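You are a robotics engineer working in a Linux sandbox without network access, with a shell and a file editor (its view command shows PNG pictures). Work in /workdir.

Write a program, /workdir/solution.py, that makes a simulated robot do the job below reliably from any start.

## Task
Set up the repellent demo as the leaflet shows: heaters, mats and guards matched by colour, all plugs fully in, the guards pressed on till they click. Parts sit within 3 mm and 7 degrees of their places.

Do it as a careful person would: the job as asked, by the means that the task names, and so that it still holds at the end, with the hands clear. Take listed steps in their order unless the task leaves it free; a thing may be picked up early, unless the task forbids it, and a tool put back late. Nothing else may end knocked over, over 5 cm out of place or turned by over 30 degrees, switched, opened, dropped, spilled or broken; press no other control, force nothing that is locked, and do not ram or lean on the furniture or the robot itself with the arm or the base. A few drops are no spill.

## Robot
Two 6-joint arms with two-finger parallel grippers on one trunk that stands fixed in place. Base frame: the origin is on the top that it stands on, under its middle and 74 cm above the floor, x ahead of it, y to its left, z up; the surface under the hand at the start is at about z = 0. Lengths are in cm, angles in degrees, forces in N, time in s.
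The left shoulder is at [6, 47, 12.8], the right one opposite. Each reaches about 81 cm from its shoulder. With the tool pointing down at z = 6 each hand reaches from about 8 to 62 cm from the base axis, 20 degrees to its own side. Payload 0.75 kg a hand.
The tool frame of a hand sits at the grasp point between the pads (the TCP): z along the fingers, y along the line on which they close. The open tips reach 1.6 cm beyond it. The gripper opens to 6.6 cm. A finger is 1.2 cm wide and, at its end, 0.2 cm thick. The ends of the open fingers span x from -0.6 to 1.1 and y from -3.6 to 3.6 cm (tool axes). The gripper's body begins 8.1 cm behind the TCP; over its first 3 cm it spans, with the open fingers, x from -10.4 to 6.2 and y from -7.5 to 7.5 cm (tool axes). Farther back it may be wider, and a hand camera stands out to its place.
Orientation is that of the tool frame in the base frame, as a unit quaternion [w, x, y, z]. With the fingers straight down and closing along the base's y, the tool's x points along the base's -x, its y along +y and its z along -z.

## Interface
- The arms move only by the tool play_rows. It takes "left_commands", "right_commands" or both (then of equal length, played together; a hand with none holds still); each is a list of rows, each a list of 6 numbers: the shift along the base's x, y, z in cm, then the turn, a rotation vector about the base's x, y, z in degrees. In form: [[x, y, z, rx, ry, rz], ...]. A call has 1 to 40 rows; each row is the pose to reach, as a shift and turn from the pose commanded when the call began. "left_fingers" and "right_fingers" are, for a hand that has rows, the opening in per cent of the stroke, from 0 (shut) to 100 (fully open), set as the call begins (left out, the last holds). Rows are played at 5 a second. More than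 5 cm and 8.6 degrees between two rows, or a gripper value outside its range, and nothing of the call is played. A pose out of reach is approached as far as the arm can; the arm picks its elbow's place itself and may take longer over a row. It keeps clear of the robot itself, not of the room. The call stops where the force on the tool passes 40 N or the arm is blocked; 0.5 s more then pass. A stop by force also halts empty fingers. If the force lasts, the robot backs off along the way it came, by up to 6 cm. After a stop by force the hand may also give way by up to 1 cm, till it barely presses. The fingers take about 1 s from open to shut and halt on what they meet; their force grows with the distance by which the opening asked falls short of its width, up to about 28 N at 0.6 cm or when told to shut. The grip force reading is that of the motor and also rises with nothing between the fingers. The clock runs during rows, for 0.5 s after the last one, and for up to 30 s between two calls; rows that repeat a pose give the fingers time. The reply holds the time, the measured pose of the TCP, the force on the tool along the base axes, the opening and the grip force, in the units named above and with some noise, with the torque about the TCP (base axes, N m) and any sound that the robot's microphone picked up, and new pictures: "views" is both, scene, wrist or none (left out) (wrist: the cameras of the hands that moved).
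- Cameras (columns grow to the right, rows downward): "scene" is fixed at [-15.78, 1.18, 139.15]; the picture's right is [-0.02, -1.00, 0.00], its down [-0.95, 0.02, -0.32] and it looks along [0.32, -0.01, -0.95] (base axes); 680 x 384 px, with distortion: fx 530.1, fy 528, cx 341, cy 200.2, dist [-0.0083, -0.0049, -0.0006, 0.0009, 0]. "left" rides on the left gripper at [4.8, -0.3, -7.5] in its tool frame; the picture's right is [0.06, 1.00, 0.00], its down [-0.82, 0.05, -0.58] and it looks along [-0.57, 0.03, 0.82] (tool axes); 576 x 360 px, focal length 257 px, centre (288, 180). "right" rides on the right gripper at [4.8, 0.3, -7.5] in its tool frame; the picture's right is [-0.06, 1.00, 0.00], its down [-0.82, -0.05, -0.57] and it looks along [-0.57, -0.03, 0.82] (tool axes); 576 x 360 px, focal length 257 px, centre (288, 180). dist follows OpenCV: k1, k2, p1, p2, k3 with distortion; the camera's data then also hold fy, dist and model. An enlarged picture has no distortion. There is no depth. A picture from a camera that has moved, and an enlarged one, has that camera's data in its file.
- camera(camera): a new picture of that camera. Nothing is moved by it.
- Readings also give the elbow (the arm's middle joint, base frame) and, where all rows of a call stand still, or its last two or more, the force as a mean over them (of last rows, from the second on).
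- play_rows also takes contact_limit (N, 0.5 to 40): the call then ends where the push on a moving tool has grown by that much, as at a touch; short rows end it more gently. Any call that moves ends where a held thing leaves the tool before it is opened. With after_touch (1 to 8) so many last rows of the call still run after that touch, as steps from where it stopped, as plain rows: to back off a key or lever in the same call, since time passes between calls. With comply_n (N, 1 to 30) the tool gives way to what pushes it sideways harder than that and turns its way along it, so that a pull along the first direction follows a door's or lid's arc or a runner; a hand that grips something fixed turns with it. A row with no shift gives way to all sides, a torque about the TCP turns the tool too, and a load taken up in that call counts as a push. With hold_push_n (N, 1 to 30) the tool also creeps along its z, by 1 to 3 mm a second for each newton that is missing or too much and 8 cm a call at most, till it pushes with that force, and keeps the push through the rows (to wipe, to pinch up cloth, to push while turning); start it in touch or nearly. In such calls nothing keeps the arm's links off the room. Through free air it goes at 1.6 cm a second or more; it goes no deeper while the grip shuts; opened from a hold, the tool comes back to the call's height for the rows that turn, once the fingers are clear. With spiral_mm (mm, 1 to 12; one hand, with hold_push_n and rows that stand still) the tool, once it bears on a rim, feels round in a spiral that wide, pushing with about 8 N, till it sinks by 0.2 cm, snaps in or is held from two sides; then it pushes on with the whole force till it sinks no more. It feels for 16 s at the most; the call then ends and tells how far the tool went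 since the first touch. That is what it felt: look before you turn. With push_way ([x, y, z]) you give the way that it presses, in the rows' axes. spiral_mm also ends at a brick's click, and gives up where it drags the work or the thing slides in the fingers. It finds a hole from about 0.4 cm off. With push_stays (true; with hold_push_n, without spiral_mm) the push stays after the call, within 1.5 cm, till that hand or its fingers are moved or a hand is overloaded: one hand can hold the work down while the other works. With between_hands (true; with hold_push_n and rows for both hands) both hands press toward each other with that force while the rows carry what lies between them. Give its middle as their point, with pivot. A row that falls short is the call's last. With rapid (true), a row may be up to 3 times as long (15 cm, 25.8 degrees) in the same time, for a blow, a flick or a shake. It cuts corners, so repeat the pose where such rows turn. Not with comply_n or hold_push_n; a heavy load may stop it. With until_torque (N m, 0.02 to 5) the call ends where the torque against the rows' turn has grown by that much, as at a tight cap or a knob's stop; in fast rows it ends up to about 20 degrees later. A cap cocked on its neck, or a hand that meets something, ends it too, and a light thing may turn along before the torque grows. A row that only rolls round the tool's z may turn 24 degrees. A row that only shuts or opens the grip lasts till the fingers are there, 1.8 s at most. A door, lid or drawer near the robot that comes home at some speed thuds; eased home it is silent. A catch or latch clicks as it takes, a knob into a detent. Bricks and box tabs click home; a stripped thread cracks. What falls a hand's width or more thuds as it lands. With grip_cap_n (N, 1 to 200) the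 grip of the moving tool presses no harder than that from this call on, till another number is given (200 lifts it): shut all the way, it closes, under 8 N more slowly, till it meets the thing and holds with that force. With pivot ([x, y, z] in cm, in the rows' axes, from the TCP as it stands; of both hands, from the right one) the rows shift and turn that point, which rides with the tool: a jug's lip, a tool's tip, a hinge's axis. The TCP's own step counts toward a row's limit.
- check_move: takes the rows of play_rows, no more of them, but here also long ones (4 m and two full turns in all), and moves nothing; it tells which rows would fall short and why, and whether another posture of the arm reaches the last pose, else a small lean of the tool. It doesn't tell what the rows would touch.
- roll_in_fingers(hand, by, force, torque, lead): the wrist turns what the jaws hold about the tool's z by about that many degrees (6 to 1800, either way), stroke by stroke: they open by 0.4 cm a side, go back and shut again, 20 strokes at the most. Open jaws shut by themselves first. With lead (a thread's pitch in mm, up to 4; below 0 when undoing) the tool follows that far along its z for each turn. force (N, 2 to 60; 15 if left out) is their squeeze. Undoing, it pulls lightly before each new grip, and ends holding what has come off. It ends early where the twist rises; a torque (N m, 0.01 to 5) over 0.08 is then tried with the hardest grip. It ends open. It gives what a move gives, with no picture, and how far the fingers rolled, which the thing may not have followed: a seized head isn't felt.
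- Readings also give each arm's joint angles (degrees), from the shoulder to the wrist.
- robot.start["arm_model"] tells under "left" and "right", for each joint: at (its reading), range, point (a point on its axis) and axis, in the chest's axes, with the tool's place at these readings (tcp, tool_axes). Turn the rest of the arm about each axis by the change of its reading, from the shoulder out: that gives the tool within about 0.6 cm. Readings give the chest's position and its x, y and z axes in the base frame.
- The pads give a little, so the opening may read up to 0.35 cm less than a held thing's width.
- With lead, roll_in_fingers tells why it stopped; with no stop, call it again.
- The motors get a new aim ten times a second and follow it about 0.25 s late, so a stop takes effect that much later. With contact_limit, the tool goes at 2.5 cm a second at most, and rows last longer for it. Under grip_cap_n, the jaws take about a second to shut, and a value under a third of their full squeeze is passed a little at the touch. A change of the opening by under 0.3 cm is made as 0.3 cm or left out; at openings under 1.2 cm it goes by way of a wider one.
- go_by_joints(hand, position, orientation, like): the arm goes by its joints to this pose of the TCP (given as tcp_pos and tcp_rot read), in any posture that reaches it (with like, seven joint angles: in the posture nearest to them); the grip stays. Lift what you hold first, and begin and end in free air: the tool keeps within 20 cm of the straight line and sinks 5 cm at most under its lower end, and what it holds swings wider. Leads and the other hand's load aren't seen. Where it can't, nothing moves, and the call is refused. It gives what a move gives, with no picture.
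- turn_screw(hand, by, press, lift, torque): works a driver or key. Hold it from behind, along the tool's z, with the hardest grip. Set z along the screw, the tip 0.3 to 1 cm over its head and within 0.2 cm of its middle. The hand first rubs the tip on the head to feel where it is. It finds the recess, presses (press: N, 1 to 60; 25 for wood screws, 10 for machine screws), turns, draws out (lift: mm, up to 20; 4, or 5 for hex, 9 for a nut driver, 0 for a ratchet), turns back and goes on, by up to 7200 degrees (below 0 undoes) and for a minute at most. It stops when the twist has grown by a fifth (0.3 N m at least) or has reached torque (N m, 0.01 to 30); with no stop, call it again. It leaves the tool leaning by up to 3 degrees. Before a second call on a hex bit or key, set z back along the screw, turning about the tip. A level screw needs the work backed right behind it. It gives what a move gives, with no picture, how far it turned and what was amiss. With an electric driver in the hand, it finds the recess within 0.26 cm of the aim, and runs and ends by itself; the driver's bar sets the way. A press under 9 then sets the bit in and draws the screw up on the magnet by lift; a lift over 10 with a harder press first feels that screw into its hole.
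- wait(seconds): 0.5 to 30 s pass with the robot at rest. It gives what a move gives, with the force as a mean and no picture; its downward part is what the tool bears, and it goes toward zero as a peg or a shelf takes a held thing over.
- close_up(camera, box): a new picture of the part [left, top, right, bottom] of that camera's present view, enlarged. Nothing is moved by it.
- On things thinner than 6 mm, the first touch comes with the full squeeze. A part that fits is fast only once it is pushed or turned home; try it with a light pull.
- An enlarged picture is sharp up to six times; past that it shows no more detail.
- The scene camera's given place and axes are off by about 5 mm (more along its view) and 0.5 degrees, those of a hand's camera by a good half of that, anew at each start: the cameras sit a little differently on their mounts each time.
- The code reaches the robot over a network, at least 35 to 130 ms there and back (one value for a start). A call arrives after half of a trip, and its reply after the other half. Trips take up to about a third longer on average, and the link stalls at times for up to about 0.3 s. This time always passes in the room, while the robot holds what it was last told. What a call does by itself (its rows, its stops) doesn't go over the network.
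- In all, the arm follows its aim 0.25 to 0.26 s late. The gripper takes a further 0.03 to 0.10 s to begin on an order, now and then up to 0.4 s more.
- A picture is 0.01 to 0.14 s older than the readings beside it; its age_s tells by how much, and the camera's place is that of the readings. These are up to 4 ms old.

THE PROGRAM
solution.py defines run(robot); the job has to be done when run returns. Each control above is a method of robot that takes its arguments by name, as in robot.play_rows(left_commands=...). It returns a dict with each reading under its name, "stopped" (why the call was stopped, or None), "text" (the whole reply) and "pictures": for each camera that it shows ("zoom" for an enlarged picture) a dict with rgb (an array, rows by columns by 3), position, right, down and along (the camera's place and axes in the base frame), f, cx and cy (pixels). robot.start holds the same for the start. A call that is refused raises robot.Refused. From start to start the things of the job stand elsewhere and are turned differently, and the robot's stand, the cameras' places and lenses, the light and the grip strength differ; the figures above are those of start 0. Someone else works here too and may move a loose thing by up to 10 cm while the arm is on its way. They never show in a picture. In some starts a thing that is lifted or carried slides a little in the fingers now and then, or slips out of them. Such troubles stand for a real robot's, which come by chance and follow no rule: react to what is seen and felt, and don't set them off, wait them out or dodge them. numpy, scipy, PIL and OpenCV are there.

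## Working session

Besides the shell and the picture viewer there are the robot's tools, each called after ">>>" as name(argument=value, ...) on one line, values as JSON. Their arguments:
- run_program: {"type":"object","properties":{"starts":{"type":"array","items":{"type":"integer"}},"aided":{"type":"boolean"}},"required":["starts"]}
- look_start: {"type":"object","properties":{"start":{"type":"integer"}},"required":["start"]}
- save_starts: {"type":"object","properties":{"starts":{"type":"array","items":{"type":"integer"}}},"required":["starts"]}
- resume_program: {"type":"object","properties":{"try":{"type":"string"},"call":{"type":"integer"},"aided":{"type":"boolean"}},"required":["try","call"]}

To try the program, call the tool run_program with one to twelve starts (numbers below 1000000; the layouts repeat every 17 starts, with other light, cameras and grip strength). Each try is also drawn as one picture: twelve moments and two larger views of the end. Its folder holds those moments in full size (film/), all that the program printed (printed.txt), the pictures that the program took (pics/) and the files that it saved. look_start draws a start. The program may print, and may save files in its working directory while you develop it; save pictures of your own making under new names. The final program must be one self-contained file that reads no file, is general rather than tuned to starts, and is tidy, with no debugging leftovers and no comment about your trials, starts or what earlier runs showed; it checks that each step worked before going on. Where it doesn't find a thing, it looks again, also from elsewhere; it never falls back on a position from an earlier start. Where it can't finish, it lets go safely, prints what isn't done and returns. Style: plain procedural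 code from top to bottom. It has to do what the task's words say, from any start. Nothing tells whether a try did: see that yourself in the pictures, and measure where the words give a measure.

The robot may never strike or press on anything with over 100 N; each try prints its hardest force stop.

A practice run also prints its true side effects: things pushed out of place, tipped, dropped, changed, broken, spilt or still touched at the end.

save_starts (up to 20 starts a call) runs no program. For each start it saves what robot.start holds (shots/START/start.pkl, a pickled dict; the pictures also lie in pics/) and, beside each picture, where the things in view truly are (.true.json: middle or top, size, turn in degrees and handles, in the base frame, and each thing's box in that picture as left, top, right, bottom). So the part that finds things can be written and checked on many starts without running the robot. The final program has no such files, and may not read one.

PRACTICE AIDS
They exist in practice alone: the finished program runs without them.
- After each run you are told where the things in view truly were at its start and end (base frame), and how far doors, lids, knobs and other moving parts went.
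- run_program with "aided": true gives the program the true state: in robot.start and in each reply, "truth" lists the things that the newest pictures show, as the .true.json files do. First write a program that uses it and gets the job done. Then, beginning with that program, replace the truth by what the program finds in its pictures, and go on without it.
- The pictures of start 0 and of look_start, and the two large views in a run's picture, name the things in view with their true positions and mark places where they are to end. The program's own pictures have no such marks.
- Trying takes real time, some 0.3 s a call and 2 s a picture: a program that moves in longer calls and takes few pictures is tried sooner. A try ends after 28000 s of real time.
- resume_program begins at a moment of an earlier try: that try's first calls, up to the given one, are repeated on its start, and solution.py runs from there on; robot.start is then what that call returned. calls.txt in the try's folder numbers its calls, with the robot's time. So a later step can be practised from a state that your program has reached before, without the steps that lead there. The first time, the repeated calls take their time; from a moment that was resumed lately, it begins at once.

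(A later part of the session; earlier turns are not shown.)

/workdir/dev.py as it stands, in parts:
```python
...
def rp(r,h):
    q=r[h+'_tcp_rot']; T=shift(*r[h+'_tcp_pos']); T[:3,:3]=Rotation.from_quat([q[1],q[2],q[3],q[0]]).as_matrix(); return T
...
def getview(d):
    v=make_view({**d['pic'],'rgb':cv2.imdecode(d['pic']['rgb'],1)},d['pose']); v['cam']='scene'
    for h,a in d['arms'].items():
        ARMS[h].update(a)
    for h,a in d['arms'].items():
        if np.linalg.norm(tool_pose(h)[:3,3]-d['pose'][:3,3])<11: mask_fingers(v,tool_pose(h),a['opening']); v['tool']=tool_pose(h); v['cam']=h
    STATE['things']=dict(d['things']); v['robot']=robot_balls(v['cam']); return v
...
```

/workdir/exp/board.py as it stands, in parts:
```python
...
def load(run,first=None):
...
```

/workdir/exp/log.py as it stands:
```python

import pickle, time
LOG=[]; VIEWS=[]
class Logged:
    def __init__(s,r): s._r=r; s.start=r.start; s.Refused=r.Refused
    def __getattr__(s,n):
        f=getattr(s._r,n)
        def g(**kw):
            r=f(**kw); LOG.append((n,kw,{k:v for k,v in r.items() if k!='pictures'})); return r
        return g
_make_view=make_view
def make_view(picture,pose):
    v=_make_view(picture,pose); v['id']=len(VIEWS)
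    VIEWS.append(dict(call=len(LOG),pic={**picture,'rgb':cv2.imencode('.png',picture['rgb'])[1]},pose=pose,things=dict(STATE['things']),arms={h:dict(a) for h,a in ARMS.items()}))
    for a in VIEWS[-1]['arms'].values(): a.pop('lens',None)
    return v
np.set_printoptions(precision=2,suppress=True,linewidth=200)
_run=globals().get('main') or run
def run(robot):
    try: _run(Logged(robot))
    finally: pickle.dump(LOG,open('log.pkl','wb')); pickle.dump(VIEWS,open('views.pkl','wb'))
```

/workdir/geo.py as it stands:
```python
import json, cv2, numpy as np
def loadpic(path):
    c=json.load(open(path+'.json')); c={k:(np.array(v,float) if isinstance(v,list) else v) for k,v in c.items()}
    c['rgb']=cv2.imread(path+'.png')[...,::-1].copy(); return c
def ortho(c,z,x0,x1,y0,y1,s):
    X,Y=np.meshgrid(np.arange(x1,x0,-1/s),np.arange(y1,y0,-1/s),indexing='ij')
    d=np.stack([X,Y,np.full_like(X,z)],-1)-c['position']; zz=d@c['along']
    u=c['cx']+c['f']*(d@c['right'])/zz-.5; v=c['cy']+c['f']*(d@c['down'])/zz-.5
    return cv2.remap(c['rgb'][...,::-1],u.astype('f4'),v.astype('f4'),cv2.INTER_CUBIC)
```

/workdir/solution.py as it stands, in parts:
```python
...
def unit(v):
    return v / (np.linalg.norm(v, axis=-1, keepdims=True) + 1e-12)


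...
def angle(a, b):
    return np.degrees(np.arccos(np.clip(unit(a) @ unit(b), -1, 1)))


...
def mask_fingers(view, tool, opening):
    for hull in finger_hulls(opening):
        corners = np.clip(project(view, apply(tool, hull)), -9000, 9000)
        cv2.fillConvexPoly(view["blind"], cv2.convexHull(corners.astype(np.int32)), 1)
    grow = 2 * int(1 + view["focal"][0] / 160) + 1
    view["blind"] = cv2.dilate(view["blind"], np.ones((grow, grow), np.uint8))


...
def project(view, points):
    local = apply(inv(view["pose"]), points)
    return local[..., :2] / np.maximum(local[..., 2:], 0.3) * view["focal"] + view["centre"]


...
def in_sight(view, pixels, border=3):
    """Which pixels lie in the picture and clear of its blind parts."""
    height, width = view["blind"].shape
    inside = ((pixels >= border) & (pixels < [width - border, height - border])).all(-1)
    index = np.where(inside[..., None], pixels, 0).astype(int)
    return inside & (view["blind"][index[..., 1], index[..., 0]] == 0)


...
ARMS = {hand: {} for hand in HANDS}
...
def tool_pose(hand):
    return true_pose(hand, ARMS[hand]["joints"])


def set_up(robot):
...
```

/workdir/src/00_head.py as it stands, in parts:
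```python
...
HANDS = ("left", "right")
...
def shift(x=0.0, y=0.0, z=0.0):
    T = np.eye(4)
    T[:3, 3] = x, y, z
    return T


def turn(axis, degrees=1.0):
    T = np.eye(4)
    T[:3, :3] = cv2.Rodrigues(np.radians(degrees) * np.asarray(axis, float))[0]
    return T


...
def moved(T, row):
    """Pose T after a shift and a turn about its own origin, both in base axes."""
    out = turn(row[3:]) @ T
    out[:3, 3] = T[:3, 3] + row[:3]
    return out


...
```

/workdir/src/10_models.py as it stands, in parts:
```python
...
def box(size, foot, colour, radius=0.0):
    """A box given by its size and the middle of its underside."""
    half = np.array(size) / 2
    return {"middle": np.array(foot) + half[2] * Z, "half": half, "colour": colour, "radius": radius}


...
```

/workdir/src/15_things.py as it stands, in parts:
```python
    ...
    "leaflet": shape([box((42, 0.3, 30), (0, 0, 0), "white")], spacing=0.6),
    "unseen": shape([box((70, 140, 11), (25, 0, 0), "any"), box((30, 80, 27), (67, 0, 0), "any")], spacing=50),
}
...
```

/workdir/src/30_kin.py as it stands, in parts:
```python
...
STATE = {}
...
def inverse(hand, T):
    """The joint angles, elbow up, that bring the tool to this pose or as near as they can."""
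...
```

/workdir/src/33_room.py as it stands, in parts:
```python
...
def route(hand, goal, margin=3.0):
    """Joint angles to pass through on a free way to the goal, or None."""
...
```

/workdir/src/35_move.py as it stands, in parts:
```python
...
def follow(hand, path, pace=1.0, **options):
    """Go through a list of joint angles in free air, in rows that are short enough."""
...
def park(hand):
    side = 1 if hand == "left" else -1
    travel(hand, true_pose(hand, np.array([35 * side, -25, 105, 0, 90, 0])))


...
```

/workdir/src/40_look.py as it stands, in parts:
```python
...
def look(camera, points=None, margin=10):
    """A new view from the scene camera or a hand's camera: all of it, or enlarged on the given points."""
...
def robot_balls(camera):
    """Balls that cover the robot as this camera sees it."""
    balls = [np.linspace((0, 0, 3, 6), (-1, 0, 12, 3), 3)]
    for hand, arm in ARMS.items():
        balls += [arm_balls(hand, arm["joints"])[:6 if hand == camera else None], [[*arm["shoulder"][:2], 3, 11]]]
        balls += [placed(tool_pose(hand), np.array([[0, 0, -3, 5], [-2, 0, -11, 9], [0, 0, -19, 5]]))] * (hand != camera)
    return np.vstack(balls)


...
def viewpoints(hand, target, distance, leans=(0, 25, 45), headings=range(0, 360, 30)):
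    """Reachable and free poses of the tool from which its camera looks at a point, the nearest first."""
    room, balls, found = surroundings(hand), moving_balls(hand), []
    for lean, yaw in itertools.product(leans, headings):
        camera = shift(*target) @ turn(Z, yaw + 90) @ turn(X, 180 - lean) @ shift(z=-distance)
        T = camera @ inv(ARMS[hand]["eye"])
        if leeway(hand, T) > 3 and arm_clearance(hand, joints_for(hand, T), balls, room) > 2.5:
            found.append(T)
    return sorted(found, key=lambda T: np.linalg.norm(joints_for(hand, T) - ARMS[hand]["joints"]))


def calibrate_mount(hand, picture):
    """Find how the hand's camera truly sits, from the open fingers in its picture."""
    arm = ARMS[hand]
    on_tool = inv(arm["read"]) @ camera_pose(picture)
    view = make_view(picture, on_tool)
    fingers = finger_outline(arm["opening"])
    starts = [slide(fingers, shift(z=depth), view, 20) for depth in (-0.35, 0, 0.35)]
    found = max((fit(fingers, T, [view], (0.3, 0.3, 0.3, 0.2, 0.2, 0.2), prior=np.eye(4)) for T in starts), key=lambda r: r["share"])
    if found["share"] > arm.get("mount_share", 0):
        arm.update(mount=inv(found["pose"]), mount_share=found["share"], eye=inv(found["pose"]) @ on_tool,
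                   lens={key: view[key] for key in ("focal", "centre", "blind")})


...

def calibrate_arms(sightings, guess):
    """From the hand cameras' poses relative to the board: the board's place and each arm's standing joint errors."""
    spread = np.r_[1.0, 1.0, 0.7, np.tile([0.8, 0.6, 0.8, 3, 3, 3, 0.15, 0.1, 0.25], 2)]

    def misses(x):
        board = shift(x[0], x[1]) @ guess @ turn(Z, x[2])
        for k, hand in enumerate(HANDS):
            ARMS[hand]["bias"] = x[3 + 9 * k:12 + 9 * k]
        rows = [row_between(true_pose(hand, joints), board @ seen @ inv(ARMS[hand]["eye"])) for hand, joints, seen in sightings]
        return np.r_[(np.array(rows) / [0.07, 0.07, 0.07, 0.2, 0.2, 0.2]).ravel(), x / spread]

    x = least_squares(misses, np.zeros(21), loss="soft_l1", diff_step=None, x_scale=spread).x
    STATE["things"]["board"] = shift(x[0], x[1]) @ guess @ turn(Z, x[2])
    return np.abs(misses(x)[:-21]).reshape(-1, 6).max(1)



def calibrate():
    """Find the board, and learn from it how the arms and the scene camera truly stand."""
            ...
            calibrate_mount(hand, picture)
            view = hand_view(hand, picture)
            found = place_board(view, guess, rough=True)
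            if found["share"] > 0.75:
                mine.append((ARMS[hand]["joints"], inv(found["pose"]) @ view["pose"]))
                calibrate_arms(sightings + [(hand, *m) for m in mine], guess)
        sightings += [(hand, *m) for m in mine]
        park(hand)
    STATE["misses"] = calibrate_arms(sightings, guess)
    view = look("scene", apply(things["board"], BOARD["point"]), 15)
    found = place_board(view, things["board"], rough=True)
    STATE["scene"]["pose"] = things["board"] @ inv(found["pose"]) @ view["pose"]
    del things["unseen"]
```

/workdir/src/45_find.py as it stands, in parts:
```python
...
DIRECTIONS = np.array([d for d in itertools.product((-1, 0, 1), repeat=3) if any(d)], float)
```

View /workdir/tmp/a.png

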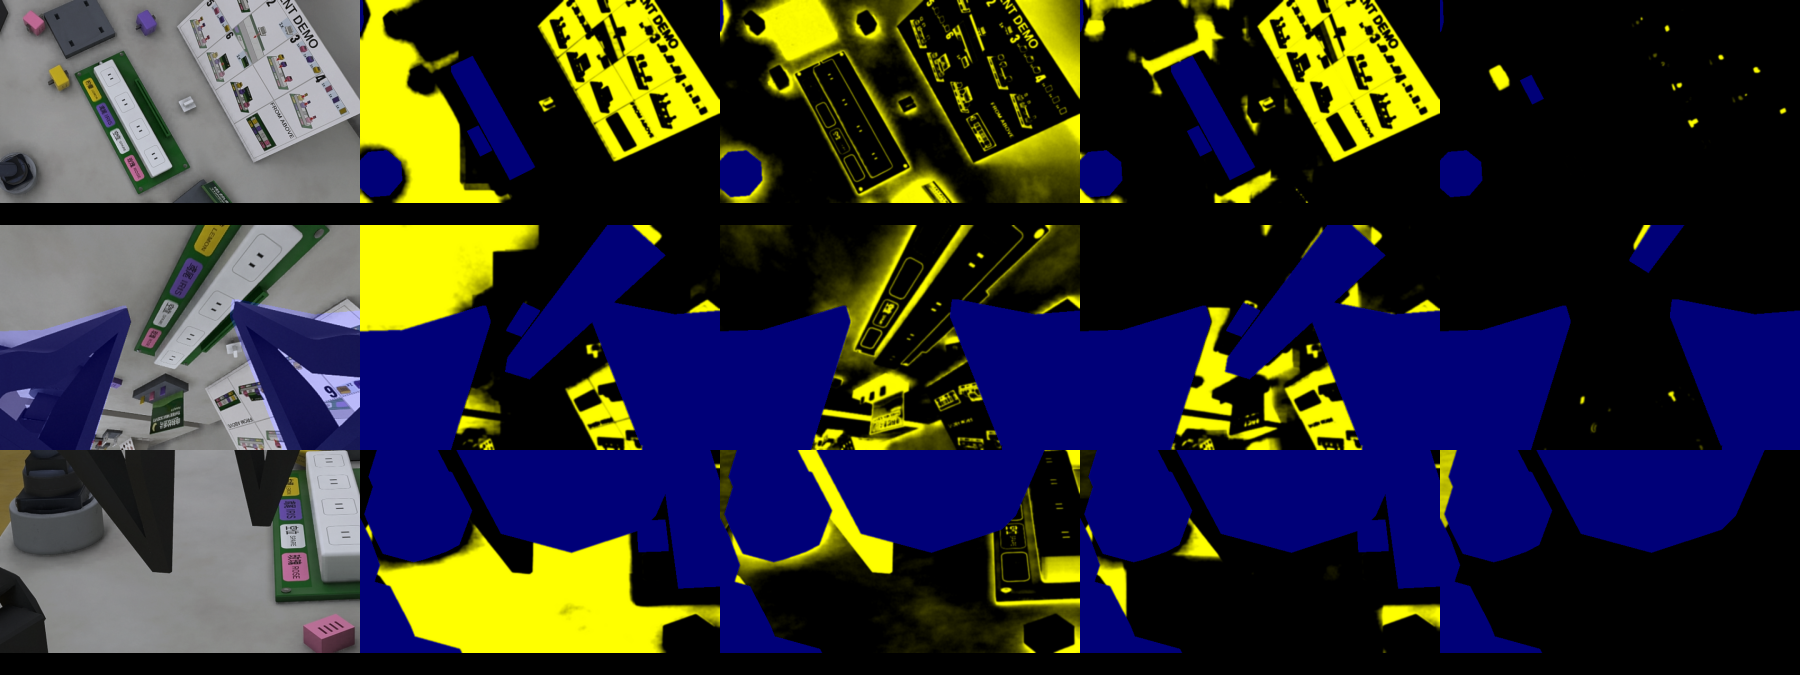

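```bash
cd /workdir && python3 - <<'E'
p='/workdir/src/40_look.py'; s=open(p).read()
s=s.replace('''from which its camera looks at a point, the nearest first."""''','''from which its camera sees a point beyond the fingers, the nearest first."""''')
s=s.replace('''@ turn(X, 180 - lean) @ shift(z=-distance)
''','''@ turn(X, 180 - lean) @ shift(z=-distance) @ turn(X, -14)
''')
s=s.replace('''    STATE["misses"] = calibrate_arms(sightings, guess)
''','''    calibrate_arms(sightings, guess)
''')
s=s.replace('''    del things["unseen"]
''','')
s=s.replace('''    return np.abs(misses(x)[:-21]).reshape(-1, 6).max(1)


''','''    return np.abs(misses(x)[:-21]).reshape(-1, 6).max(1)

''')
s=s.replace('''np.array([[0, 0, -3, 5], [-2, 0, -11, 9], [0, 0, -19, 5]])''','''np.array([[0, 3, -1.5, 3.5], [0, -3, -1.5, 3.5], [-2, 0, -11, 9], [0, 0, -19, 5]])''')
s+='''

TILES = [np.array([(x + a, y + b, 0) for a in (-17, 17) for b in (-24, 24)]) for y in (44, 0, -44) for x in (15, 45)]


def look_from(hand, choices, points, margin=10):
    """Go to the first of the poses that there is a way to, and take a view of the points."""
    for T in choices[:6]:
        way = route(hand, T)
        if way:
            follow(hand, way)
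            return [look(hand, points, margin)]
    return []


def overview():
    """Views of the whole table, from both hands and from the scene camera."""
    views = []
    for hand, tiles in zip(HANDS, (TILES[:4], TILES[:1:-1])):
        for tile in tiles:
            choices = [T for distance in (48, 40) for T in viewpoints(hand, tile.mean(0), distance, (0, 15, 30), (-20, 0, 20))]
            views += look_from(hand, choices, tile)
        park(hand)
    return views + [look("scene", tile, 2) for tile in TILES]
'''
open(p,'w').write(s)
p='/workdir/src/15_things.py'; s=open(p).read()
s=s.replace("box((70, 140, 11)","box((70, 140, 13)")
open(p,'w').write(s)
E
cat > tmp/t2.py <<'E'
from dev import *
V=views('runs/014_start17'); getview(V[-1]); STATE['things']['unseen']=np.eye(4)
for hand, tiles in zip(HANDS, (TILES[:4], TILES[:1:-1])):
    for tile in tiles:
        print(hand,tile.mean(0),[[len(viewpoints(hand, tile.mean(0), d, (l,), (-20, 0, 20))) for l in (0,15,30)] for d in (48,40)],[[len(viewpoints(hand, tile.mean(0), d, (l,))) for l in (0,15,30)] for d in (48,40)])
E
./py tmp/t2.py
```

```text
left [15. 44.  0.] [[0, 0, 0], [0, 0, 1]] [[0, 0, 0], [0, 6, 8]]
left [45. 44.  0.] [[0, 0, 3], [0, 3, 3]] [[4, 0, 5], [6, 10, 7]]
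left [15.  0.  0.] [[0, 0, 0], [0, 0, 0]] [[0, 0, 3], [3, 0, 4]]
left [45.  0.  0.] [[0, 0, 0], [0, 0, 1]] [[0, 0, 1], [0, 0, 2]]
right [ 45. -44.   0.] [[0, 0, 3], [0, 3, 3]] [[4, 0, 5], [6, 10, 7]]
right [ 15. -44.   0.] [[0, 0, 0], [0, 0, 2]] [[0, 4, 4], [3, 8, 8]]
right [45.  0.  0.] [[0, 0, 0], [0, 0, 1]] [[0, 0, 1], [0, 0, 2]]
right [15.  0.  0.] [[0, 0, 0], [0, 0, 0]] [[0, 0, 3], [4, 4, 4]]
```

```bash
cd /workdir && python3 - <<'E'
p='/workdir/src/40_look.py'; s=open(p).read()
a=s.index('TILES = ')
s=s[:a]+'''TILES = [np.array(list(itertools.product(np.linspace(x - 16, x + 16, 5), np.linspace(y - 23, y + 23, 5), [0])))
         for y in (44, 0, -44) for x in (15, 45)]


def look_from(hand, choices, points, margin=10):
    """Go to the first of the poses that there is a way to, and take a view of the points."""
    for T in choices[:6]:
        way = route(hand, T)
        if way:
            follow(hand, way)
            return [look(hand, points, margin)]
    return []


def share_in_sight(hand, T, points):
    """How much of the points the hand's camera would see from this pose of the tool."""
    view = {**ARMS[hand]["lens"], "pose": T @ ARMS[hand]["eye"]}
    return in_sight(view, project(view, points)).mean()


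def overview():
    """Views of the whole table, from both hands and from the scene camera."""
    views = []
    for hand, tiles in zip(HANDS, (TILES[:4], TILES[:1:-1])):
        for tile in tiles:
            choices = [T for distance in (48, 41) for T in viewpoints(hand, tile.mean(0), distance, (0, 15, 30))]
            choices.sort(key=lambda T: (T @ ARMS[hand]["eye"])[2, 2] - share_in_sight(hand, T, tile))
            views += look_from(hand, choices, tile)
        park(hand)
    return views + [look("scene", tile, 2) for tile in TILES]
'''
s=s.replace('''    view = make_view(picture, on_tool)
    fingers =''','''    view = make_view(picture, on_tool)
    fingers =''')
s=s.replace('''    if found["share"] > arm.get("mount_share", 0):
''','''    if found["share"] > arm.get("mount_share", 0):
        mask_fingers(view, found["pose"], arm["opening"])
''')
open(p,'w').write(s)
E
cat > exp/e11.py <<'E'

def main(robot):
    set_up(robot); calibrate(); overview()
    t={}
    for n,kw,r in LOG:
        for q in r.get('truth') or []: t[q['name']]=q
    for name,q in t.items():
        if 'leaflet' in name or 'holder' in name or name.startswith(('iris rep','rose rep')): continue
        c=np.array(q['centre']); hand=HANDS[int(c[1]<0)]; other=HANDS[int(c[1]>=0)]
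        if abs(ARMS[other]['joints'][0]-35*(1 if other=='left' else -1))>5: park(other)
        r=np.linalg.norm(q['size'])/2+3; d=max(27,2.2*r)
        pts=c+unit(DIRECTIONS)*r
        ch=viewpoints(hand,c,d,(20,40))
        n0=len(VIEWS)
        if look_from(hand,ch,pts,0):
            e=(tool_pose(hand)@ARMS[hand]['eye'])[:3,3]-c
            look_from(hand,[T for T in ch if angle((T@ARMS[hand]['eye'])[:3,3]-c,e)>42],pts,0)
        for v in VIEWS[n0:]: v['name']=name
        if len(VIEWS)-n0<2: print('few',name,len(ch))
E
cat src/*.py exp/e11.py exp/log.py > solution.py
```

```text
(no output)
```

>>> run_program(starts=[17,18,19,20,22,23,26,28,29,31,32,33], aided=true)

```text
start 17: the program crashed; ended at 168 s after 64 calls; force stops 0; side effects: none; picture: runs/015_start17/film.png
truly, at the start (base frame, cm): lemon repellent mat middle [35.2, -37.6, 3.3], turned -80.0 degrees; iris repellent mat middle [33.3, -26.8, 3.3], turned -80.0 degrees; rose repellent mat middle [34.2, -32.2, 3.3], turned -80.0 degrees; scent card middle [40.5, -31.1, 6.7], turned -80.0 degrees; lemon heater middle [19.9, 18.0, 2.2], turned -177.0 degrees; lemon guard middle [24.7, -22.5, 0.9], turned -27.0 degrees; iris heater middle [48.1, 21.8, 2.2], turned -177.0 degrees; iris guard middle [6.6, -28.7, 0.9], turned 64.0 degrees; rose heater middle [21.5, 35.7, 2.2], turned 20.0 degrees; rose guard middle [7.5, -18.0, 0.9], turned -10.0 degrees; socket cover middle [46.9, -3.3, 1.8], turned -2.0 degrees; plug holder middle [32.0, 30.0, 1.2], turned -90.0 degrees; mat holder middle [37.0, -31.7, 1.3], turned -80.0 degrees; leaflet middle [64.9, -3.6, 13.3], turned -92.0 degrees
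truly, at the end (base frame, cm): lemon repellent mat middle [35.2, -37.6, 3.3], turned -80.0 degrees; iris repellent mat middle [33.3, -26.8, 3.3], turned -80.0 degrees; rose repellent mat middle [34.2, -32.2, 3.3], turned -80.0 degrees; scent card middle [40.5, -31.1, 6.7], turned -80.0 degrees; lemon heater middle [19.9, 18.0, 2.2], turned -177.0 degrees; lemon guard middle [24.7, -22.5, 0.9], turned -27.0 degrees; iris heater middle [48.1, 21.8, 2.2], turned -177.0 degrees; iris guard middle [6.6, -28.7, 0.9], turned 64.0 degrees; rose heater middle [21.5, 35.7, 2.2], turned 20.0 degrees; rose guard middle [7.5, -18.0, 0.9], turned -10.0 degrees; socket cover middle [46.9, -3.3, 1.8], turned -2.0 degrees; plug holder middle [32.0, 30.0, 1.2], turned -90.0 degrees; mat holder middle [37.0, -31.7, 1.3], turned -80.0 degrees
Traceback (most recent call last):
  File "solution.py", line 1059, in run
    try: _run(Logged(robot))
         ~~~~^^^^^^^^^^^^^^^
  File "solution.py", line 1023, in main
    set_up(robot); calibrate(); overview()
                                ~~~~~~~~^^
  File "solution.py", line 886, in overview
    views += look_from(hand, choices, tile)
             ~~~~~~~~~^^^^^^^^^^^^^^^^^^^^^
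  File "solution.py", line 868, in look_from
    follow(hand, way)
    ~~~~~~^^^^^^^^^^^
  File "solution.py", line 650, in follow
    raise Trouble(f"the {hand} arm was stopped: {reply['stopped']}")
<run_path>.Trouble: the right arm was stopped: out of reach

start 18: the program ran to its end; ended at 286 s after 123 calls; force stops 0; side effects: none; picture: runs/015_start18/film.png
truly, at the start (base frame, cm): lemon repellent mat middle [31.3, -26.0, 3.3], turned -128.0 degrees; iris repellent mat middle [38.1, -17.4, 3.3], turned -128.0 degrees; rose repellent mat middle [34.7, -21.7, 3.3], turned -128.0 degrees; scent card middle [39.7, -25.6, 6.7], turned -128.0 degrees; lemon heater middle [20.0, 25.7, 2.2], turned 68.0 degrees; lemon guard middle [10.6, -10.8, 0.9], turned 145.0 degrees; iris heater middle [47.0, 43.8, 2.2], turned 68.0 degrees; iris guard middle [11.5, -27.9, 0.9], turned 102.0 degrees; rose heater middle [25.3, 50.4, 2.2], turned 82.0 degrees; rose guard middle [16.7, -5.3, 0.9], turned -170.0 degrees; socket cover middle [26.8, 12.3, 2.6], turned 97.0 degrees; plug holder middle [32.0, 40.0, 1.2], turned -90.0 degrees; mat holder middle [36.9, -23.5, 1.3], turned -128.0 degrees; leaflet middle [65.5, 9.2, 13.3], turned -98.0 degrees
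truly, at the end (base frame, cm): lemon repellent mat middle [31.3, -26.0, 3.3], turned -128.0 degrees; iris repellent mat middle [38.1, -17.4, 3.3], turned -128.0 degrees; rose repellent mat middle [34.7, -21.7, 3.3], turned -128.0 degrees; scent card middle [39.7, -25.6, 6.7], turned -128.0 degrees; lemon heater middle [20.0, 25.7, 2.2], turned 68.0 degrees; lemon guard middle [10.6, -10.8, 0.9], turned 145.0 degrees; iris heater middle [47.0, 43.8, 2.2], turned 68.0 degrees; iris guard middle [11.5, -27.9, 0.9], turned 102.0 degrees; rose heater middle [25.3, 50.4, 2.2], turned 82.0 degrees; rose guard middle [16.7, -5.3, 0.9], turned -170.0 degrees; socket cover middle [26.8, 12.3, 2.6], turned 97.0 degrees; plug holder middle [32.0, 40.0, 1.2], turned -90.0 degrees; mat holder middle [36.9, -23.5, 1.3], turned -128.0 degrees; leaflet middle [65.5, 9.2, 13.3], turned -98.0 degrees
few lemon heater 11
few lemon guard 10
few iris heater 6
few iris guard 11
few rose heater 10
few rose guard 11

start 19: the program ran to its end; ended at 242 s after 113 calls; force stops 0; side effects: none; picture: runs/015_start19/film.png
truly, at the start (base frame, cm): lemon repellent mat middle [35.7, -50.2, 3.3], turned -113.0 degrees; iris repellent mat middle [40.0, -40.1, 3.3], turned -113.0 degrees; rose repellent mat middle [37.9, -45.2, 3.3], turned -113.0 degrees; scent card middle [43.7, -47.6, 6.7], turned -113.0 degrees; lemon heater middle [11.8, 2.7, 2.2], turned 71.0 degrees; lemon guard middle [26.4, -38.0, 1.5], turned -87.0 degrees; iris heater middle [53.2, 21.5, 2.2], turned -131.0 degrees; iris guard middle [26.7, -59.0, 0.9], turned -44.0 degrees; rose heater middle [37.8, 27.8, 2.2], turned 142.0 degrees; rose guard middle [9.6, -31.0, 0.9], turned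 -9.0 degrees; socket cover middle [26.2, -9.9, 2.6], turned -28.0 degrees; plug holder middle [32.0, 15.0, 1.2], turned -90.0 degrees; leaflet middle [56.1, -10.1, 13.3], turned -87.0 degrees; mat holder middle [40.5, -46.2, 1.3], turned -113.0 degrees
truly, at the end (base frame, cm): lemon repellent mat middle [35.7, -50.2, 3.3], turned -113.0 degrees; iris repellent mat middle [40.0, -40.1, 3.3], turned -113.0 degrees; rose repellent mat middle [37.9, -45.2, 3.3], turned -113.0 degrees; scent card middle [43.7, -47.6, 6.7], turned -113.0 degrees; lemon heater middle [11.8, 2.7, 2.2], turned 71.0 degrees; lemon guard middle [26.4, -38.0, 1.5], turned -87.0 degrees; iris heater middle [53.2, 21.5, 2.2], turned -131.0 degrees; iris guard middle [26.7, -59.0, 0.9], turned -44.0 degrees; rose heater middle [37.8, 27.8, 2.2], turned 142.0 degrees; rose guard middle [9.6, -31.0, 0.9], turned -9.0 degrees; socket cover middle [26.2, -9.9, 2.6], turned -28.0 degrees; leaflet middle [56.1, -10.1, 13.3], turned -87.0 degrees; plug holder middle [32.0, 15.0, 1.2], turned -90.0 degrees; mat holder middle [40.5, -46.2, 1.3], turned -113.0 degrees
few lemon heater 5
few lemon guard 11
few iris heater 0
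few iris guard 11
few rose heater 11
few rose guard 10

start 20: the program ran to its end; ended at 286 s after 123 calls; force stops 0; side effects: none; picture: runs/015_start20/film.png
truly, at the start (base frame, cm): lemon repellent mat middle [35.4, -45.4, 3.3], turned -106.0 degrees; iris repellent mat middle [38.5, -34.9, 3.3], turned -106.0 degrees; rose repellent mat middle [36.9, -40.2, 3.3], turned -106.0 degrees; scent card middle [43.0, -41.9, 6.7], turned -106.0 degrees; lemon heater middle [28.8, 15.6, 2.9], turned -174.0 degrees; lemon guard middle [27.0, -29.8, 0.9], turned -124.0 degrees; iris heater middle [53.2, 29.7, 2.2], turned 145.0 degrees; iris guard middle [8.3, -33.3, 0.9], turned 122.0 degrees; rose heater middle [18.3, 28.2, 2.2], turned 6.0 degrees; rose guard middle [12.1, -19.2, 0.9], turned 92.0 degrees; socket cover middle [39.3, 38.4, 1.8], turned -149.0 degrees; plug holder middle [32.0, 25.0, 1.2], turned -90.0 degrees; leaflet middle [66.7, -5.6, 13.3], turned -90.0 degrees; mat holder middle [39.6, -41.0, 1.3], turned -106.0 degrees
truly, at the end (base frame, cm): lemon repellent mat middle [35.4, -45.4, 3.3], turned -106.0 degrees; iris repellent mat middle [38.5, -34.9, 3.3], turned -106.0 degrees; rose repellent mat middle [36.9, -40.2, 3.3], turned -106.0 degrees; scent card middle [43.0, -41.9, 6.7], turned -106.0 degrees; lemon heater middle [28.8, 15.6, 2.9], turned -174.0 degrees; lemon guard middle [27.0, -29.8, 0.9], turned -124.0 degrees; iris heater middle [53.2, 29.7, 2.2], turned 145.0 degrees; iris guard middle [8.3, -33.3, 0.9], turned 122.0 degrees; rose heater middle [18.3, 28.2, 2.2], turned 6.0 degrees; rose guard middle [12.1, -19.2, 0.9], turned 92.0 degrees; socket cover middle [39.3, 38.4, 1.8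], turned -149.0 degrees; plug holder middle [32.0, 25.0, 1.2], turned -90.0 degrees; mat holder middle [39.6, -41.0, 1.3], turned -106.0 degrees
few lemon guard 11
few iris heater 0
few iris guard 8
few rose heater 11
few rose guard 10
few socket cover 11

start 22: the program ran to its end; ended at 286 s after 116 calls; force stops 0; side effects: none; picture: runs/015_start22/film.png
truly, at the start (base frame, cm): lemon repellent mat middle [40.3, -40.3, 3.3], turned -85.0 degrees; iris repellent mat middle [39.3, -29.4, 3.3], turned -85.0 degrees; rose repellent mat middle [39.8, -34.9, 3.3], turned -85.0 degrees; scent card middle [46.1, -34.3, 6.7], turned -85.0 degrees; lemon heater middle [16.0, 23.2, 2.2], turned -91.0 degrees; lemon guard middle [10.2, -21.4, 0.9], turned -47.0 degrees; iris heater middle [44.8, 18.3, 2.2], turned -149.0 degrees; iris guard middle [19.6, -31.4, 0.9], turned -180.0 degrees; rose heater middle [27.5, 34.5, 3.7], turned -90.0 degrees; rose guard middle [19.4, -6.6, 0.9], turned -32.0 degrees; socket cover middle [47.0, 40.4, 1.8], turned -112.0 degrees; plug holder middle [32.0, 30.0, 1.2], turned -90.0 degrees; leaflet middle [65.2, 3.4, 13.3], turned -104.0 degrees; mat holder middle [42.6, -34.6, 1.3], turned -85.0 degrees
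truly, at the end (base frame, cm): lemon repellent mat middle [40.3, -40.3, 3.3], turned -85.0 degrees; scent card middle [46.1, -34.3, 6.7], turned -85.0 degrees; lemon heater middle [16.0, 23.2, 2.2], turned -91.0 degrees; lemon guard middle [10.2, -21.4, 0.9], turned -47.0 degrees; iris heater middle [44.8, 18.3, 2.2], turned -149.0 degrees; iris guard middle [19.6, -31.4, 0.9], turned -180.0 degrees; rose heater middle [27.5, 34.5, 3.7], turned -90.0 degrees; rose guard middle [19.4, -6.6, 0.9], turned -32.0 degrees; socket cover middle [47.0, 40.4, 1.8], turned -112.0 degrees; plug holder middle [32.0, 30.0, 1.2], turned -90.0 degrees; mat holder middle [42.6, -34.6, 1.3], turned -85.0 degrees
few lemon heater 11
few lemon guard 11
few iris heater 2
few iris guard 10
few rose guard 11
few socket cover 0

start 23: the program ran to its end; ended at 274 s after 113 calls; force stops 0; side effects: none; picture: runs/015_start23/film.png
truly, at the start (base frame, cm): lemon repellent mat middle [42.9, -40.0, 3.3], turned -71.0 degrees; iris repellent mat middle [39.5, -29.6, 3.3], turned -71.0 degrees; rose repellent mat middle [41.2, -34.8, 3.3], turned -71.0 degrees; scent card middle [47.2, -32.8, 6.7], turned -71.0 degrees; lemon heater middle [13.7, 11.7, 2.2], turned 114.0 degrees; lemon guard middle [10.8, -30.7, 0.9], turned -107.0 degrees; iris heater middle [44.3, 19.9, 2.2], turned -161.0 degrees; iris guard middle [17.7, -31.3, 0.9], turned 174.0 degrees; rose heater middle [21.1, 34.9, 2.2], turned 136.0 degrees; rose guard middle [15.4, -19.9, 0.9], turned -6.0 degrees; socket cover middle [52.4, 33.5, 1.8], turned 123.0 degrees; plug holder middle [32.0, 30.0, 1.2], turned -90.0 degrees; mat holder middle [43.9, -33.9, 1.3], turned -71.0 degrees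; leaflet middle [65.7, -3.2, 13.3], turned -93.0 degrees
truly, at the end (base frame, cm): lemon repellent mat middle [42.9, -40.0, 3.3], turned -71.0 degrees; iris repellent mat middle [39.5, -29.6, 3.3], turned -71.0 degrees; rose repellent mat middle [41.2, -34.8, 3.3], turned -71.0 degrees; scent card middle [47.2, -32.8, 6.7], turned -71.0 degrees; lemon heater middle [13.7, 11.7, 2.2], turned 114.0 degrees; lemon guard middle [10.8, -30.7, 0.9], turned -107.0 degrees; iris heater middle [44.3, 19.9, 2.2], turned -161.0 degrees; iris guard middle [17.7, -31.3, 0.9], turned 174.0 degrees; rose heater middle [21.1, 34.9, 2.2], turned 136.0 degrees; rose guard middle [15.4, -19.9, 0.9], turned -6.0 degrees; socket cover middle [52.4, 33.5, 1.8], turned 123.0 degrees; plug holder middle [32.0, 30.0, 1.2], turned -90.0 degrees; mat holder middle [43.9, -33.9, 1.3], turned -71.0 degrees
few lemon heater 11
few lemon guard 10
few iris heater 5
few iris guard 11
few rose heater 11
few rose guard 11
few socket cover 0

start 26: the program ran to its end; ended at 285 s after 122 calls; force stops 0; side effects: none; picture: runs/015_start26/film.png
truly, at the start (base frame, cm): iris repellent mat middle [30.8, -34.1, 3.3], turned -76.0 degrees; rose repellent mat middle [32.1, -39.5, 3.3], turned -76.0 degrees; scent card middle [38.3, -38.0, 6.7], turned -76.0 degrees; lemon heater middle [11.9, 19.9, 3.7], turned -94.0 degrees; lemon guard middle [6.4, -30.4, 0.9], turned 105.0 degrees; iris heater middle [41.9, 24.7, 2.2], turned -117.0 degrees; iris guard middle [23.9, -35.9, 0.9], turned 172.0 degrees; rose heater middle [30.1, 43.7, 2.2], turned -17.0 degrees; rose guard middle [19.4, -27.8, 0.9], turned 163.0 degrees; socket cover middle [40.9, 2.0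, 1.8], turned 93.0 degrees; plug holder middle [20.1, 21.4, 1.2], turned -70.0 degrees; leaflet middle [60.8, -3.5, 13.3], turned -105.0 degrees; mat holder middle [34.9, -38.8, 1.3], turned -76.0 degrees
truly, at the end (base frame, cm): lemon repellent mat middle [33.4, -44.8, 3.3], turned -76.0 degrees; iris repellent mat middle [30.8, -34.1, 3.3], turned -76.0 degrees; rose repellent mat middle [32.1, -39.5, 3.3], turned -76.0 degrees; scent card middle [38.3, -38.0, 6.7], turned -76.0 degrees; lemon heater middle [11.9, 19.9, 3.7], turned -94.0 degrees; iris heater middle [41.9, 24.7, 2.2], turned -117.0 degrees; iris guard middle [23.9, -35.9, 0.9], turned 172.0 degrees; rose heater middle [30.1, 43.7, 2.2], turned -17.0 degrees; rose guard middle [19.4, -27.8, 0.9], turned 163.0 degrees; socket cover middle [40.9, 2.0, 1.8], turned 93.0 degrees; mat holder middle [34.9, -38.8, 1.3], turned -76.0 degrees
few lemon guard 11
few iris heater 7
few iris guard 11
few rose heater 11
few rose guard 10
few socket cover 0

start 28: the program ran to its end; ended at 298 s after 128 calls; force stops 0; side effects: none; picture: runs/015_start28/film.png
truly, at the start (base frame, cm): lemon repellent mat middle [33.2, -44.1, 3.3], turned -75.0 degrees; iris repellent mat middle [30.3, -33.5, 3.3], turned -75.0 degrees; rose repellent mat middle [31.7, -38.8, 3.3], turned -75.0 degrees; scent card middle [37.8, -37.1, 6.7], turned -75.0 degrees; lemon heater middle [24.9, 15.9, 2.6], turned -81.0 degrees; lemon guard middle [8.9, -24.4, 0.9], turned 88.0 degrees; iris heater middle [42.0, 20.5, 2.2], turned -79.0 degrees; iris guard middle [9.4, -33.7, 0.9], turned -79.0 degrees; rose heater middle [47.7, 29.8, 2.2], turned 157.0 degrees; rose guard middle [8.8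, -13.1, 0.9], turned 59.0 degrees; socket cover middle [27.1, 37.5, 1.8], turned -159.0 degrees; plug holder middle [27.0, 25.0, 1.2], turned -90.0 degrees; leaflet middle [60.7, -4.5, 13.3], turned -90.0 degrees; mat holder middle [34.4, -38.0, 1.3], turned -75.0 degrees
truly, at the end (base frame, cm): lemon repellent mat middle [33.2, -44.1, 3.3], turned -75.0 degrees; iris repellent mat middle [30.3, -33.5, 3.3], turned -75.0 degrees; rose repellent mat middle [31.7, -38.8, 3.3], turned -75.0 degrees; scent card middle [37.8, -37.1, 6.7], turned -75.0 degrees; lemon heater middle [24.9, 15.9, 2.6], turned -81.0 degrees; lemon guard middle [8.9, -24.4, 0.9], turned 88.0 degrees; iris heater middle [42.0, 20.5, 2.2], turned -79.0 degrees; iris guard middle [9.4, -33.7, 0.9], turned -79.0 degrees; rose heater middle [47.7, 29.8, 2.2], turned 157.0 degrees; rose guard middle [8.8, -13.1, 0.9], turned 59.0 degrees; socket cover middle [27.1, 37.5, 1.8], turned -159.0 degrees; plug holder middle [27.0, 25.0, 1.2], turned -90.0 degrees; mat holder middle [34.4, -38.0, 1.3], turned -75.0 degrees
few lemon guard 11
few iris guard 9
few rose guard 11
few socket cover 11

start 29: the program crashed; ended at 170 s after 64 calls; force stops 0; side effects: none; picture: runs/015_start29/film.png
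truly, at the start (base frame, cm): lemon repellent mat middle [35.8, -40.3, 3.3], turned -90.0 degrees; iris repellent mat middle [35.8, -29.3, 3.3], turned -90.0 degrees; rose repellent mat middle [35.8, -34.8, 3.3], turned -90.0 degrees; scent card middle [42.1, -34.8, 6.7], turned -90.0 degrees; lemon heater middle [30.3, 20.9, 2.8], turned 151.0 degrees; lemon guard middle [26.2, -36.5, 0.9], turned -98.0 degrees; iris heater middle [40.3, 27.8, 3.6], turned 111.0 degrees; iris guard middle [13.1, -31.5, 0.9], turned 177.0 degrees; rose heater middle [41.1, 42.2, 2.2], turned -96.0 degrees; rose guard middle [29.2, -25.9, 0.9], turned 31.0 degrees; socket cover middle [7.7, 6.2, 1.8], turned 31.0 degrees; plug holder middle [32.0, 30.0, 1.2], turned -90.0 degrees; leaflet middle [62.0, -4.2, 13.3], turned -72.0 degrees; mat holder middle [38.6, -34.8, 1.3], turned -90.0 degrees
truly, at the end (base frame, cm): lemon repellent mat middle [35.8, -40.3, 3.3], turned -90.0 degrees; iris repellent mat middle [35.8, -29.3, 3.3], turned -90.0 degrees; rose repellent mat middle [35.8, -34.8, 3.3], turned -90.0 degrees; scent card middle [42.1, -34.8, 6.7], turned -90.0 degrees; lemon heater middle [30.3, 20.9, 2.8], turned 151.0 degrees; lemon guard middle [26.2, -36.5, 0.9], turned -98.0 degrees; iris heater middle [40.3, 27.8, 3.6], turned 111.0 degrees; iris guard middle [13.1, -31.5, 0.9], turned 177.0 degrees; rose heater middle [41.1, 42.2, 2.2], turned -96.0 degrees; rose guard middle [29.2, -25.9, 0.9], turned 31.0 degrees; socket cover middle [7.7, 6.2, 1.8], turned 31.0 degrees; plug holder middle [32.0, 30.0, 1.2], turned -90.0 degrees; mat holder middle [38.6, -34.8, 1.3], turned -90.0 degrees
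Traceback (most recent call last):
  File "solution.py", line 1059, in run
    try: _run(Logged(robot))
         ~~~~^^^^^^^^^^^^^^^
  File "solution.py", line 1023, in main
    set_up(robot); calibrate(); overview()
                                ~~~~~~~~^^
  File "solution.py", line 886, in overview
    views += look_from(hand, choices, tile)
             ~~~~~~~~~^^^^^^^^^^^^^^^^^^^^^
  File "solution.py", line 868, in look_from
    follow(hand, way)
    ~~~~~~^^^^^^^^^^^
  File "solution.py", line 650, in follow
    raise Trouble(f"the {hand} arm was stopped: {reply['stopped']}")
<run_path>.Trouble: the right arm was stopped: out of reach

start 31: the program ran to its end; ended at 267 s after 125 calls; force stops 0; side effects: none; picture: runs/015_start31/film.png
truly, at the start (base frame, cm): lemon repellent mat middle [36.3, -46.1, 3.3], turned -99.0 degrees; iris repellent mat middle [38.0, -35.3, 3.3], turned -99.0 degrees; rose repellent mat middle [37.2, -40.7, 3.3], turned -99.0 degrees; scent card middle [43.4, -41.7, 6.7], turned -99.0 degrees; lemon heater middle [18.7, 22.1, 2.5], turned 52.0 degrees; lemon guard middle [24.2, -42.4, 0.9], turned 80.0 degrees; iris heater middle [41.7, 33.4, 2.2], turned -129.0 degrees; iris guard middle [26.0, -51.9, 0.9], turned -27.0 degrees; rose heater middle [22.9, 34.3, 2.2], turned 101.0 degrees; rose guard middle [18.9, -31.4, 0.9], turned -80.0 degrees; socket cover middle [24.9, 3.1, 2.6], turned -130.0 degrees; plug holder middle [29.2, 18.5, 1.2], turned -93.0 degrees; leaflet middle [58.1, -9.7, 13.3], turned -92.0 degrees; mat holder middle [39.9, -41.1, 1.3], turned -99.0 degrees
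truly, at the end (base frame, cm): lemon repellent mat middle [36.3, -46.1, 3.3], turned -99.0 degrees; iris repellent mat middle [38.0, -35.3, 3.3], turned -99.0 degrees; rose repellent mat middle [37.2, -40.7, 3.3], turned -99.0 degrees; scent card middle [43.4, -41.7, 6.7], turned -99.0 degrees; lemon heater middle [18.7, 22.1, 2.5], turned 52.0 degrees; lemon guard middle [24.2, -42.4, 0.9], turned 80.0 degrees; iris heater middle [41.7, 33.4, 2.2], turned -129.0 degrees; iris guard middle [26.0, -51.9, 0.9], turned -27.0 degrees; rose heater middle [22.9, 34.3, 2.2], turned 101.0 degrees; rose guard middle [18.9, -31.4, 0.9], turned -80.0 degrees; socket cover middle [24.9, 3.1, 2.6], turned -130.0 degrees; plug holder middle [29.2, 18.5, 1.2], turned -93.0 degrees; mat holder middle [39.9, -41.1, 1.3], turned -99.0 degrees; leaflet middle [58.1, -9.7, 13.3], turned -92.0 degrees
few lemon guard 10
few iris heater 7
few iris guard 10
few rose heater 11
few rose guard 11

start 32: the program ran to its end; ended at 294 s after 126 calls; force stops 0; side effects: none; picture: runs/015_start32/film.png
truly, at the start (base frame, cm): lemon repellent mat middle [44.3, -37.4, 3.3], turned -88.0 degrees; iris repellent mat middle [43.9, -26.4, 3.3], turned -88.0 degrees; rose repellent mat middle [44.1, -31.9, 3.3], turned -88.0 degrees; scent card middle [50.4, -31.7, 6.7], turned -88.0 degrees; lemon heater middle [32.3, 20.2, 2.6], turned 177.0 degrees; lemon guard middle [16.3, -24.4, 0.9], turned 160.0 degrees; iris heater middle [27.7, 40.9, 2.2], turned 8.0 degrees; iris guard middle [27.3, -33.8, 0.9], turned 76.0 degrees; rose heater middle [21.4, 25.9, 2.2], turned 111.0 degrees; rose guard middle [18.6, -14.8, 0.9], turned 14.0 degrees; socket cover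 middle [43.5, -6.0, 1.8], turned -82.0 degrees; plug holder middle [34.6, 29.0, 1.2], turned -92.0 degrees; mat holder middle [46.9, -31.8, 1.3], turned -88.0 degrees; leaflet middle [61.4, 4.2, 13.3], turned -80.0 degrees
truly, at the end (base frame, cm): lemon repellent mat middle [44.3, -37.4, 3.3], turned -88.0 degrees; iris repellent mat middle [43.9, -26.4, 3.3], turned -88.0 degrees; rose repellent mat middle [44.1, -31.9, 3.3], turned -88.0 degrees; scent card middle [50.4, -31.7, 6.7], turned -88.0 degrees; lemon heater middle [32.3, 20.2, 2.6], turned 177.0 degrees; lemon guard middle [16.3, -24.4, 0.9], turned 160.0 degrees; iris heater middle [27.7, 40.9, 2.2], turned 8.0 degrees; iris guard middle [27.3, -33.8, 0.9], turned 76.0 degrees; rose heater middle [21.4, 25.9, 2.2], turned 111.0 degrees; rose guard middle [18.6, -14.8, 0.9], turned 14.0 degrees; socket cover middle [43.5, -6.0, 1.8], turned -82.0 degrees; leaflet middle [61.4, 4.2, 13.3], turned -80.0 degrees; mat holder middle [46.9, -31.8, 1.3], turned -88.0 degrees; plug holder middle [34.6, 29.0, 1.2], turned -92.0 degrees
few lemon guard 11
few iris guard 11
few rose guard 11
few socket cover 2

start 33: the program ran to its end; ended at 302 s after 129 calls; force stops 0; side effects: none; picture: runs/015_start33/film.png
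truly, at the start (base frame, cm): lemon repellent mat middle [33.4, -35.8, 3.3], turned -108.0 degrees; iris repellent mat middle [36.9, -25.4, 3.3], turned -108.0 degrees; rose repellent mat middle [35.1, -30.6, 3.3], turned -108.0 degrees; scent card middle [41.1, -32.6, 6.7], turned -108.0 degrees; lemon heater middle [30.7, 20.8, 2.6], turned -94.0 degrees; lemon guard middle [10.1, -29.6, 0.9], turned 133.0 degrees; iris heater middle [25.4, 48.1, 2.2], turned -41.0 degrees; iris guard middle [18.5, -31.8, 0.9], turned 94.0 degrees; rose heater middle [14.7, 26.4, 2.2], turned -142.0 degrees; rose guard middle [7.7, -17.8, 0.9], turned -135.0 degrees; socket cover middle [40.4, 36.4, 2.5], turned -29.0 degrees; plug holder middle [32.0, 30.0, 1.2], turned -90.0 degrees; leaflet middle [62.3, 3.2, 13.3], turned -90.0 degrees; mat holder middle [37.8, -31.5, 1.3], turned -108.0 degrees
truly, at the end (base frame, cm): lemon repellent mat middle [33.4, -35.8, 3.3], turned -108.0 degrees; iris repellent mat middle [36.9, -25.4, 3.3], turned -108.0 degrees; rose repellent mat middle [35.1, -30.6, 3.3], turned -108.0 degrees; scent card middle [41.1, -32.6, 6.7], turned -108.0 degrees; lemon heater middle [30.7, 20.8, 2.6], turned -94.0 degrees; lemon guard middle [10.1, -29.6, 0.9], turned 133.0 degrees; iris heater middle [25.4, 48.1, 2.2], turned -41.0 degrees; iris guard middle [18.5, -31.8, 0.9], turned 94.0 degrees; rose heater middle [14.7, 26.4, 2.2], turned -142.0 degrees; rose guard middle [7.7, -17.8, 0.9], turned -135.0 degrees; socket cover middle [40.4, 36.4, 2.5], turned -29.0 degrees; plug holder middle [32.0, 30.0, 1.2], turned -90.0 degrees; leaflet middle [62.3, 3.2, 13.3], turned -90.0 degrees; mat holder middle [37.8, -31.5, 1.3], turned -108.0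 degrees
few lemon guard 11
few iris guard 10
few rose guard 11
```

```bash
cd /workdir && cat > tmp/t2.py <<'E'
from dev import *
for s in (17,29):
    L=pickle.load(open(f'runs/015_start{s}/log.pkl','rb')); V=views(f'runs/015_start{s}'); getview(V[-1])
    n,kw,r=L[-1]; print(r['text'][:500]); print(r['right_joint angles'],inverse('right',rp(r,'right')))
    p=[x for x in L[:-1] if 'right_tcp_pos' in x[2]][-1][2]; T=rp(p,'right'); print(inverse('right',T))
    for row in kw['right_commands'][::3]: print(inverse('right',moved(T,np.array(row))))
S=pickle.load(open('shots/0/start.pkl','rb')); print(S['arm_model']['right']['range'])
E
./py tmp/t2.py
```

```text
t: 167.5
left_tcp_pos: [22.1, 58.64, 26.53]
left_tcp_rot: [0.086, -0.302, 0.949, 0.033]
left_ft_force: [2.5, 1.2, 0.6]
left_wrist_torque: [-0.08, 0.09, -0.01]
left_gripper_width: 6.6
left_gripper_force: 0.0
left_joint angles: [-35.4, -36.9, 0.0, 115.8, -0.6, 90.6, -0.2]
left_elbow: [-4.79, 39.29, 40.39]
right_tcp_pos: [9.15, -48.74, 31.8]
right_tcp_rot: [-0.026, 0.731, -0.676, 0.086]
right_ft_force: [-0.9, -3.2, 0.1]
right_wrist_torque: [-0.95, 0.05, -0.12]
right_gripper_width: 6.6
right_gripper
[-104.0, -60.6, 0.0, 111.9, 12.4, 125.8, 168.9] [-114.55  -49.39  100.73   13.07  127.67  159.07]
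[-56.04 -48.73 100.45  27.01 119.36 105.25]
[-57.28 -48.73 100.46  26.   119.3  109.64]
[-61.21 -48.72 100.49  23.12 119.38 122.74]
[-65.32 -48.74 100.52  20.39 119.76 135.86]
[-69.38 -48.77 100.54  17.77 120.37 149.16]
[-73.16 -48.81 100.56  15.27 121.17 162.84]
[-76.38 -48.86 100.57  12.86 122.13 177.18]
[ -78.68  -48.92  100.58   10.59  123.23 -167.47]
[ -79.58  -48.99  100.58    8.52  124.47 -150.59]
[ -78.5   -49.05  100.58    6.82  125.85 -131.51]
[ -74.85  -49.1   100.56    5.77  127.31 -109.48]
[-68.52 -49.13 100.55   5.73 128.7  -84.12]
[-60.57 -49.13 100.53   6.99 129.7  -56.33]
[-53.12 -49.1  100.51   9.34 129.98 -28.35]
[-47.94 -49.04 100.49  12.24 129.5   -2.32]
t: 169.9
left_tcp_pos: [21.79, 58.74, 26.95]
left_tcp_rot: [0.094, -0.297, 0.949, 0.037]
left_ft_force: [2.0, 1.6, 1.5]
left_wrist_torque: [-0.09, 0.09, -0.05]
left_gripper_width: 6.59
left_gripper_force: 0.0
left_joint angles: [-36.2, -37.7, 0.0, 115.5, -0.5, 90.7, -1.5]
left_elbow: [-5.0, 39.0, 40.2]
right_tcp_pos: [9.65, -47.81, 31.88]
right_tcp_rot: [-0.048, 0.795, -0.6, 0.079]
right_ft_force: [-0.4, -0.7, 2.4]
right_wrist_torque: [0.18, 0.03, 0.07]
right_gripper_width: 6.59
right_gripper_fo
[-92.5, -60.3, 0.0, 111.8, 13.3, 127.0, 169.7] [-89.85 -48.93 100.53  13.17 126.56 172.28]
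[-51.06 -48.54 100.24  26.84 120.74 106.98]
[-52.69 -48.54 100.25  25.92 120.78 111.18]
[-57.75 -48.54 100.29  23.25 121.1  123.68]
[-62.95 -48.57 100.33  20.69 121.63 136.2 ]
[-68.04 -48.61 100.36  18.2  122.32 148.9 ]
[-72.77 -48.67 100.38  15.76 123.12 162.02]
[-76.81 -48.75 100.4   13.37 124.   175.89]
[ -79.65  -48.83  100.4    11.05  124.95 -169.01]
[ -80.53  -48.92  100.4     8.86  125.96 -151.85]
[ -78.27  -49.01  100.39    7.    127.04 -131.38]
[ -71.49  -49.07  100.37    5.82  128.14 -105.96]
[-60.   -49.1  100.34   5.85 129.07 -75.09]
[-47.28 -49.07 100.32   7.33 129.46 -42.08]
[-38.13 -48.99 100.29   9.74 129.16 -12.08]
[-33.95 -48.89 100.26  12.49 128.39  13.13]
[[-175.0, 175.0], [-104.0, 70.0], [0.0, 0.0], [2.0, 178.0], [-175.0, 175.0], [-105.0, 126.0], [-175.0, 175.0]]
```

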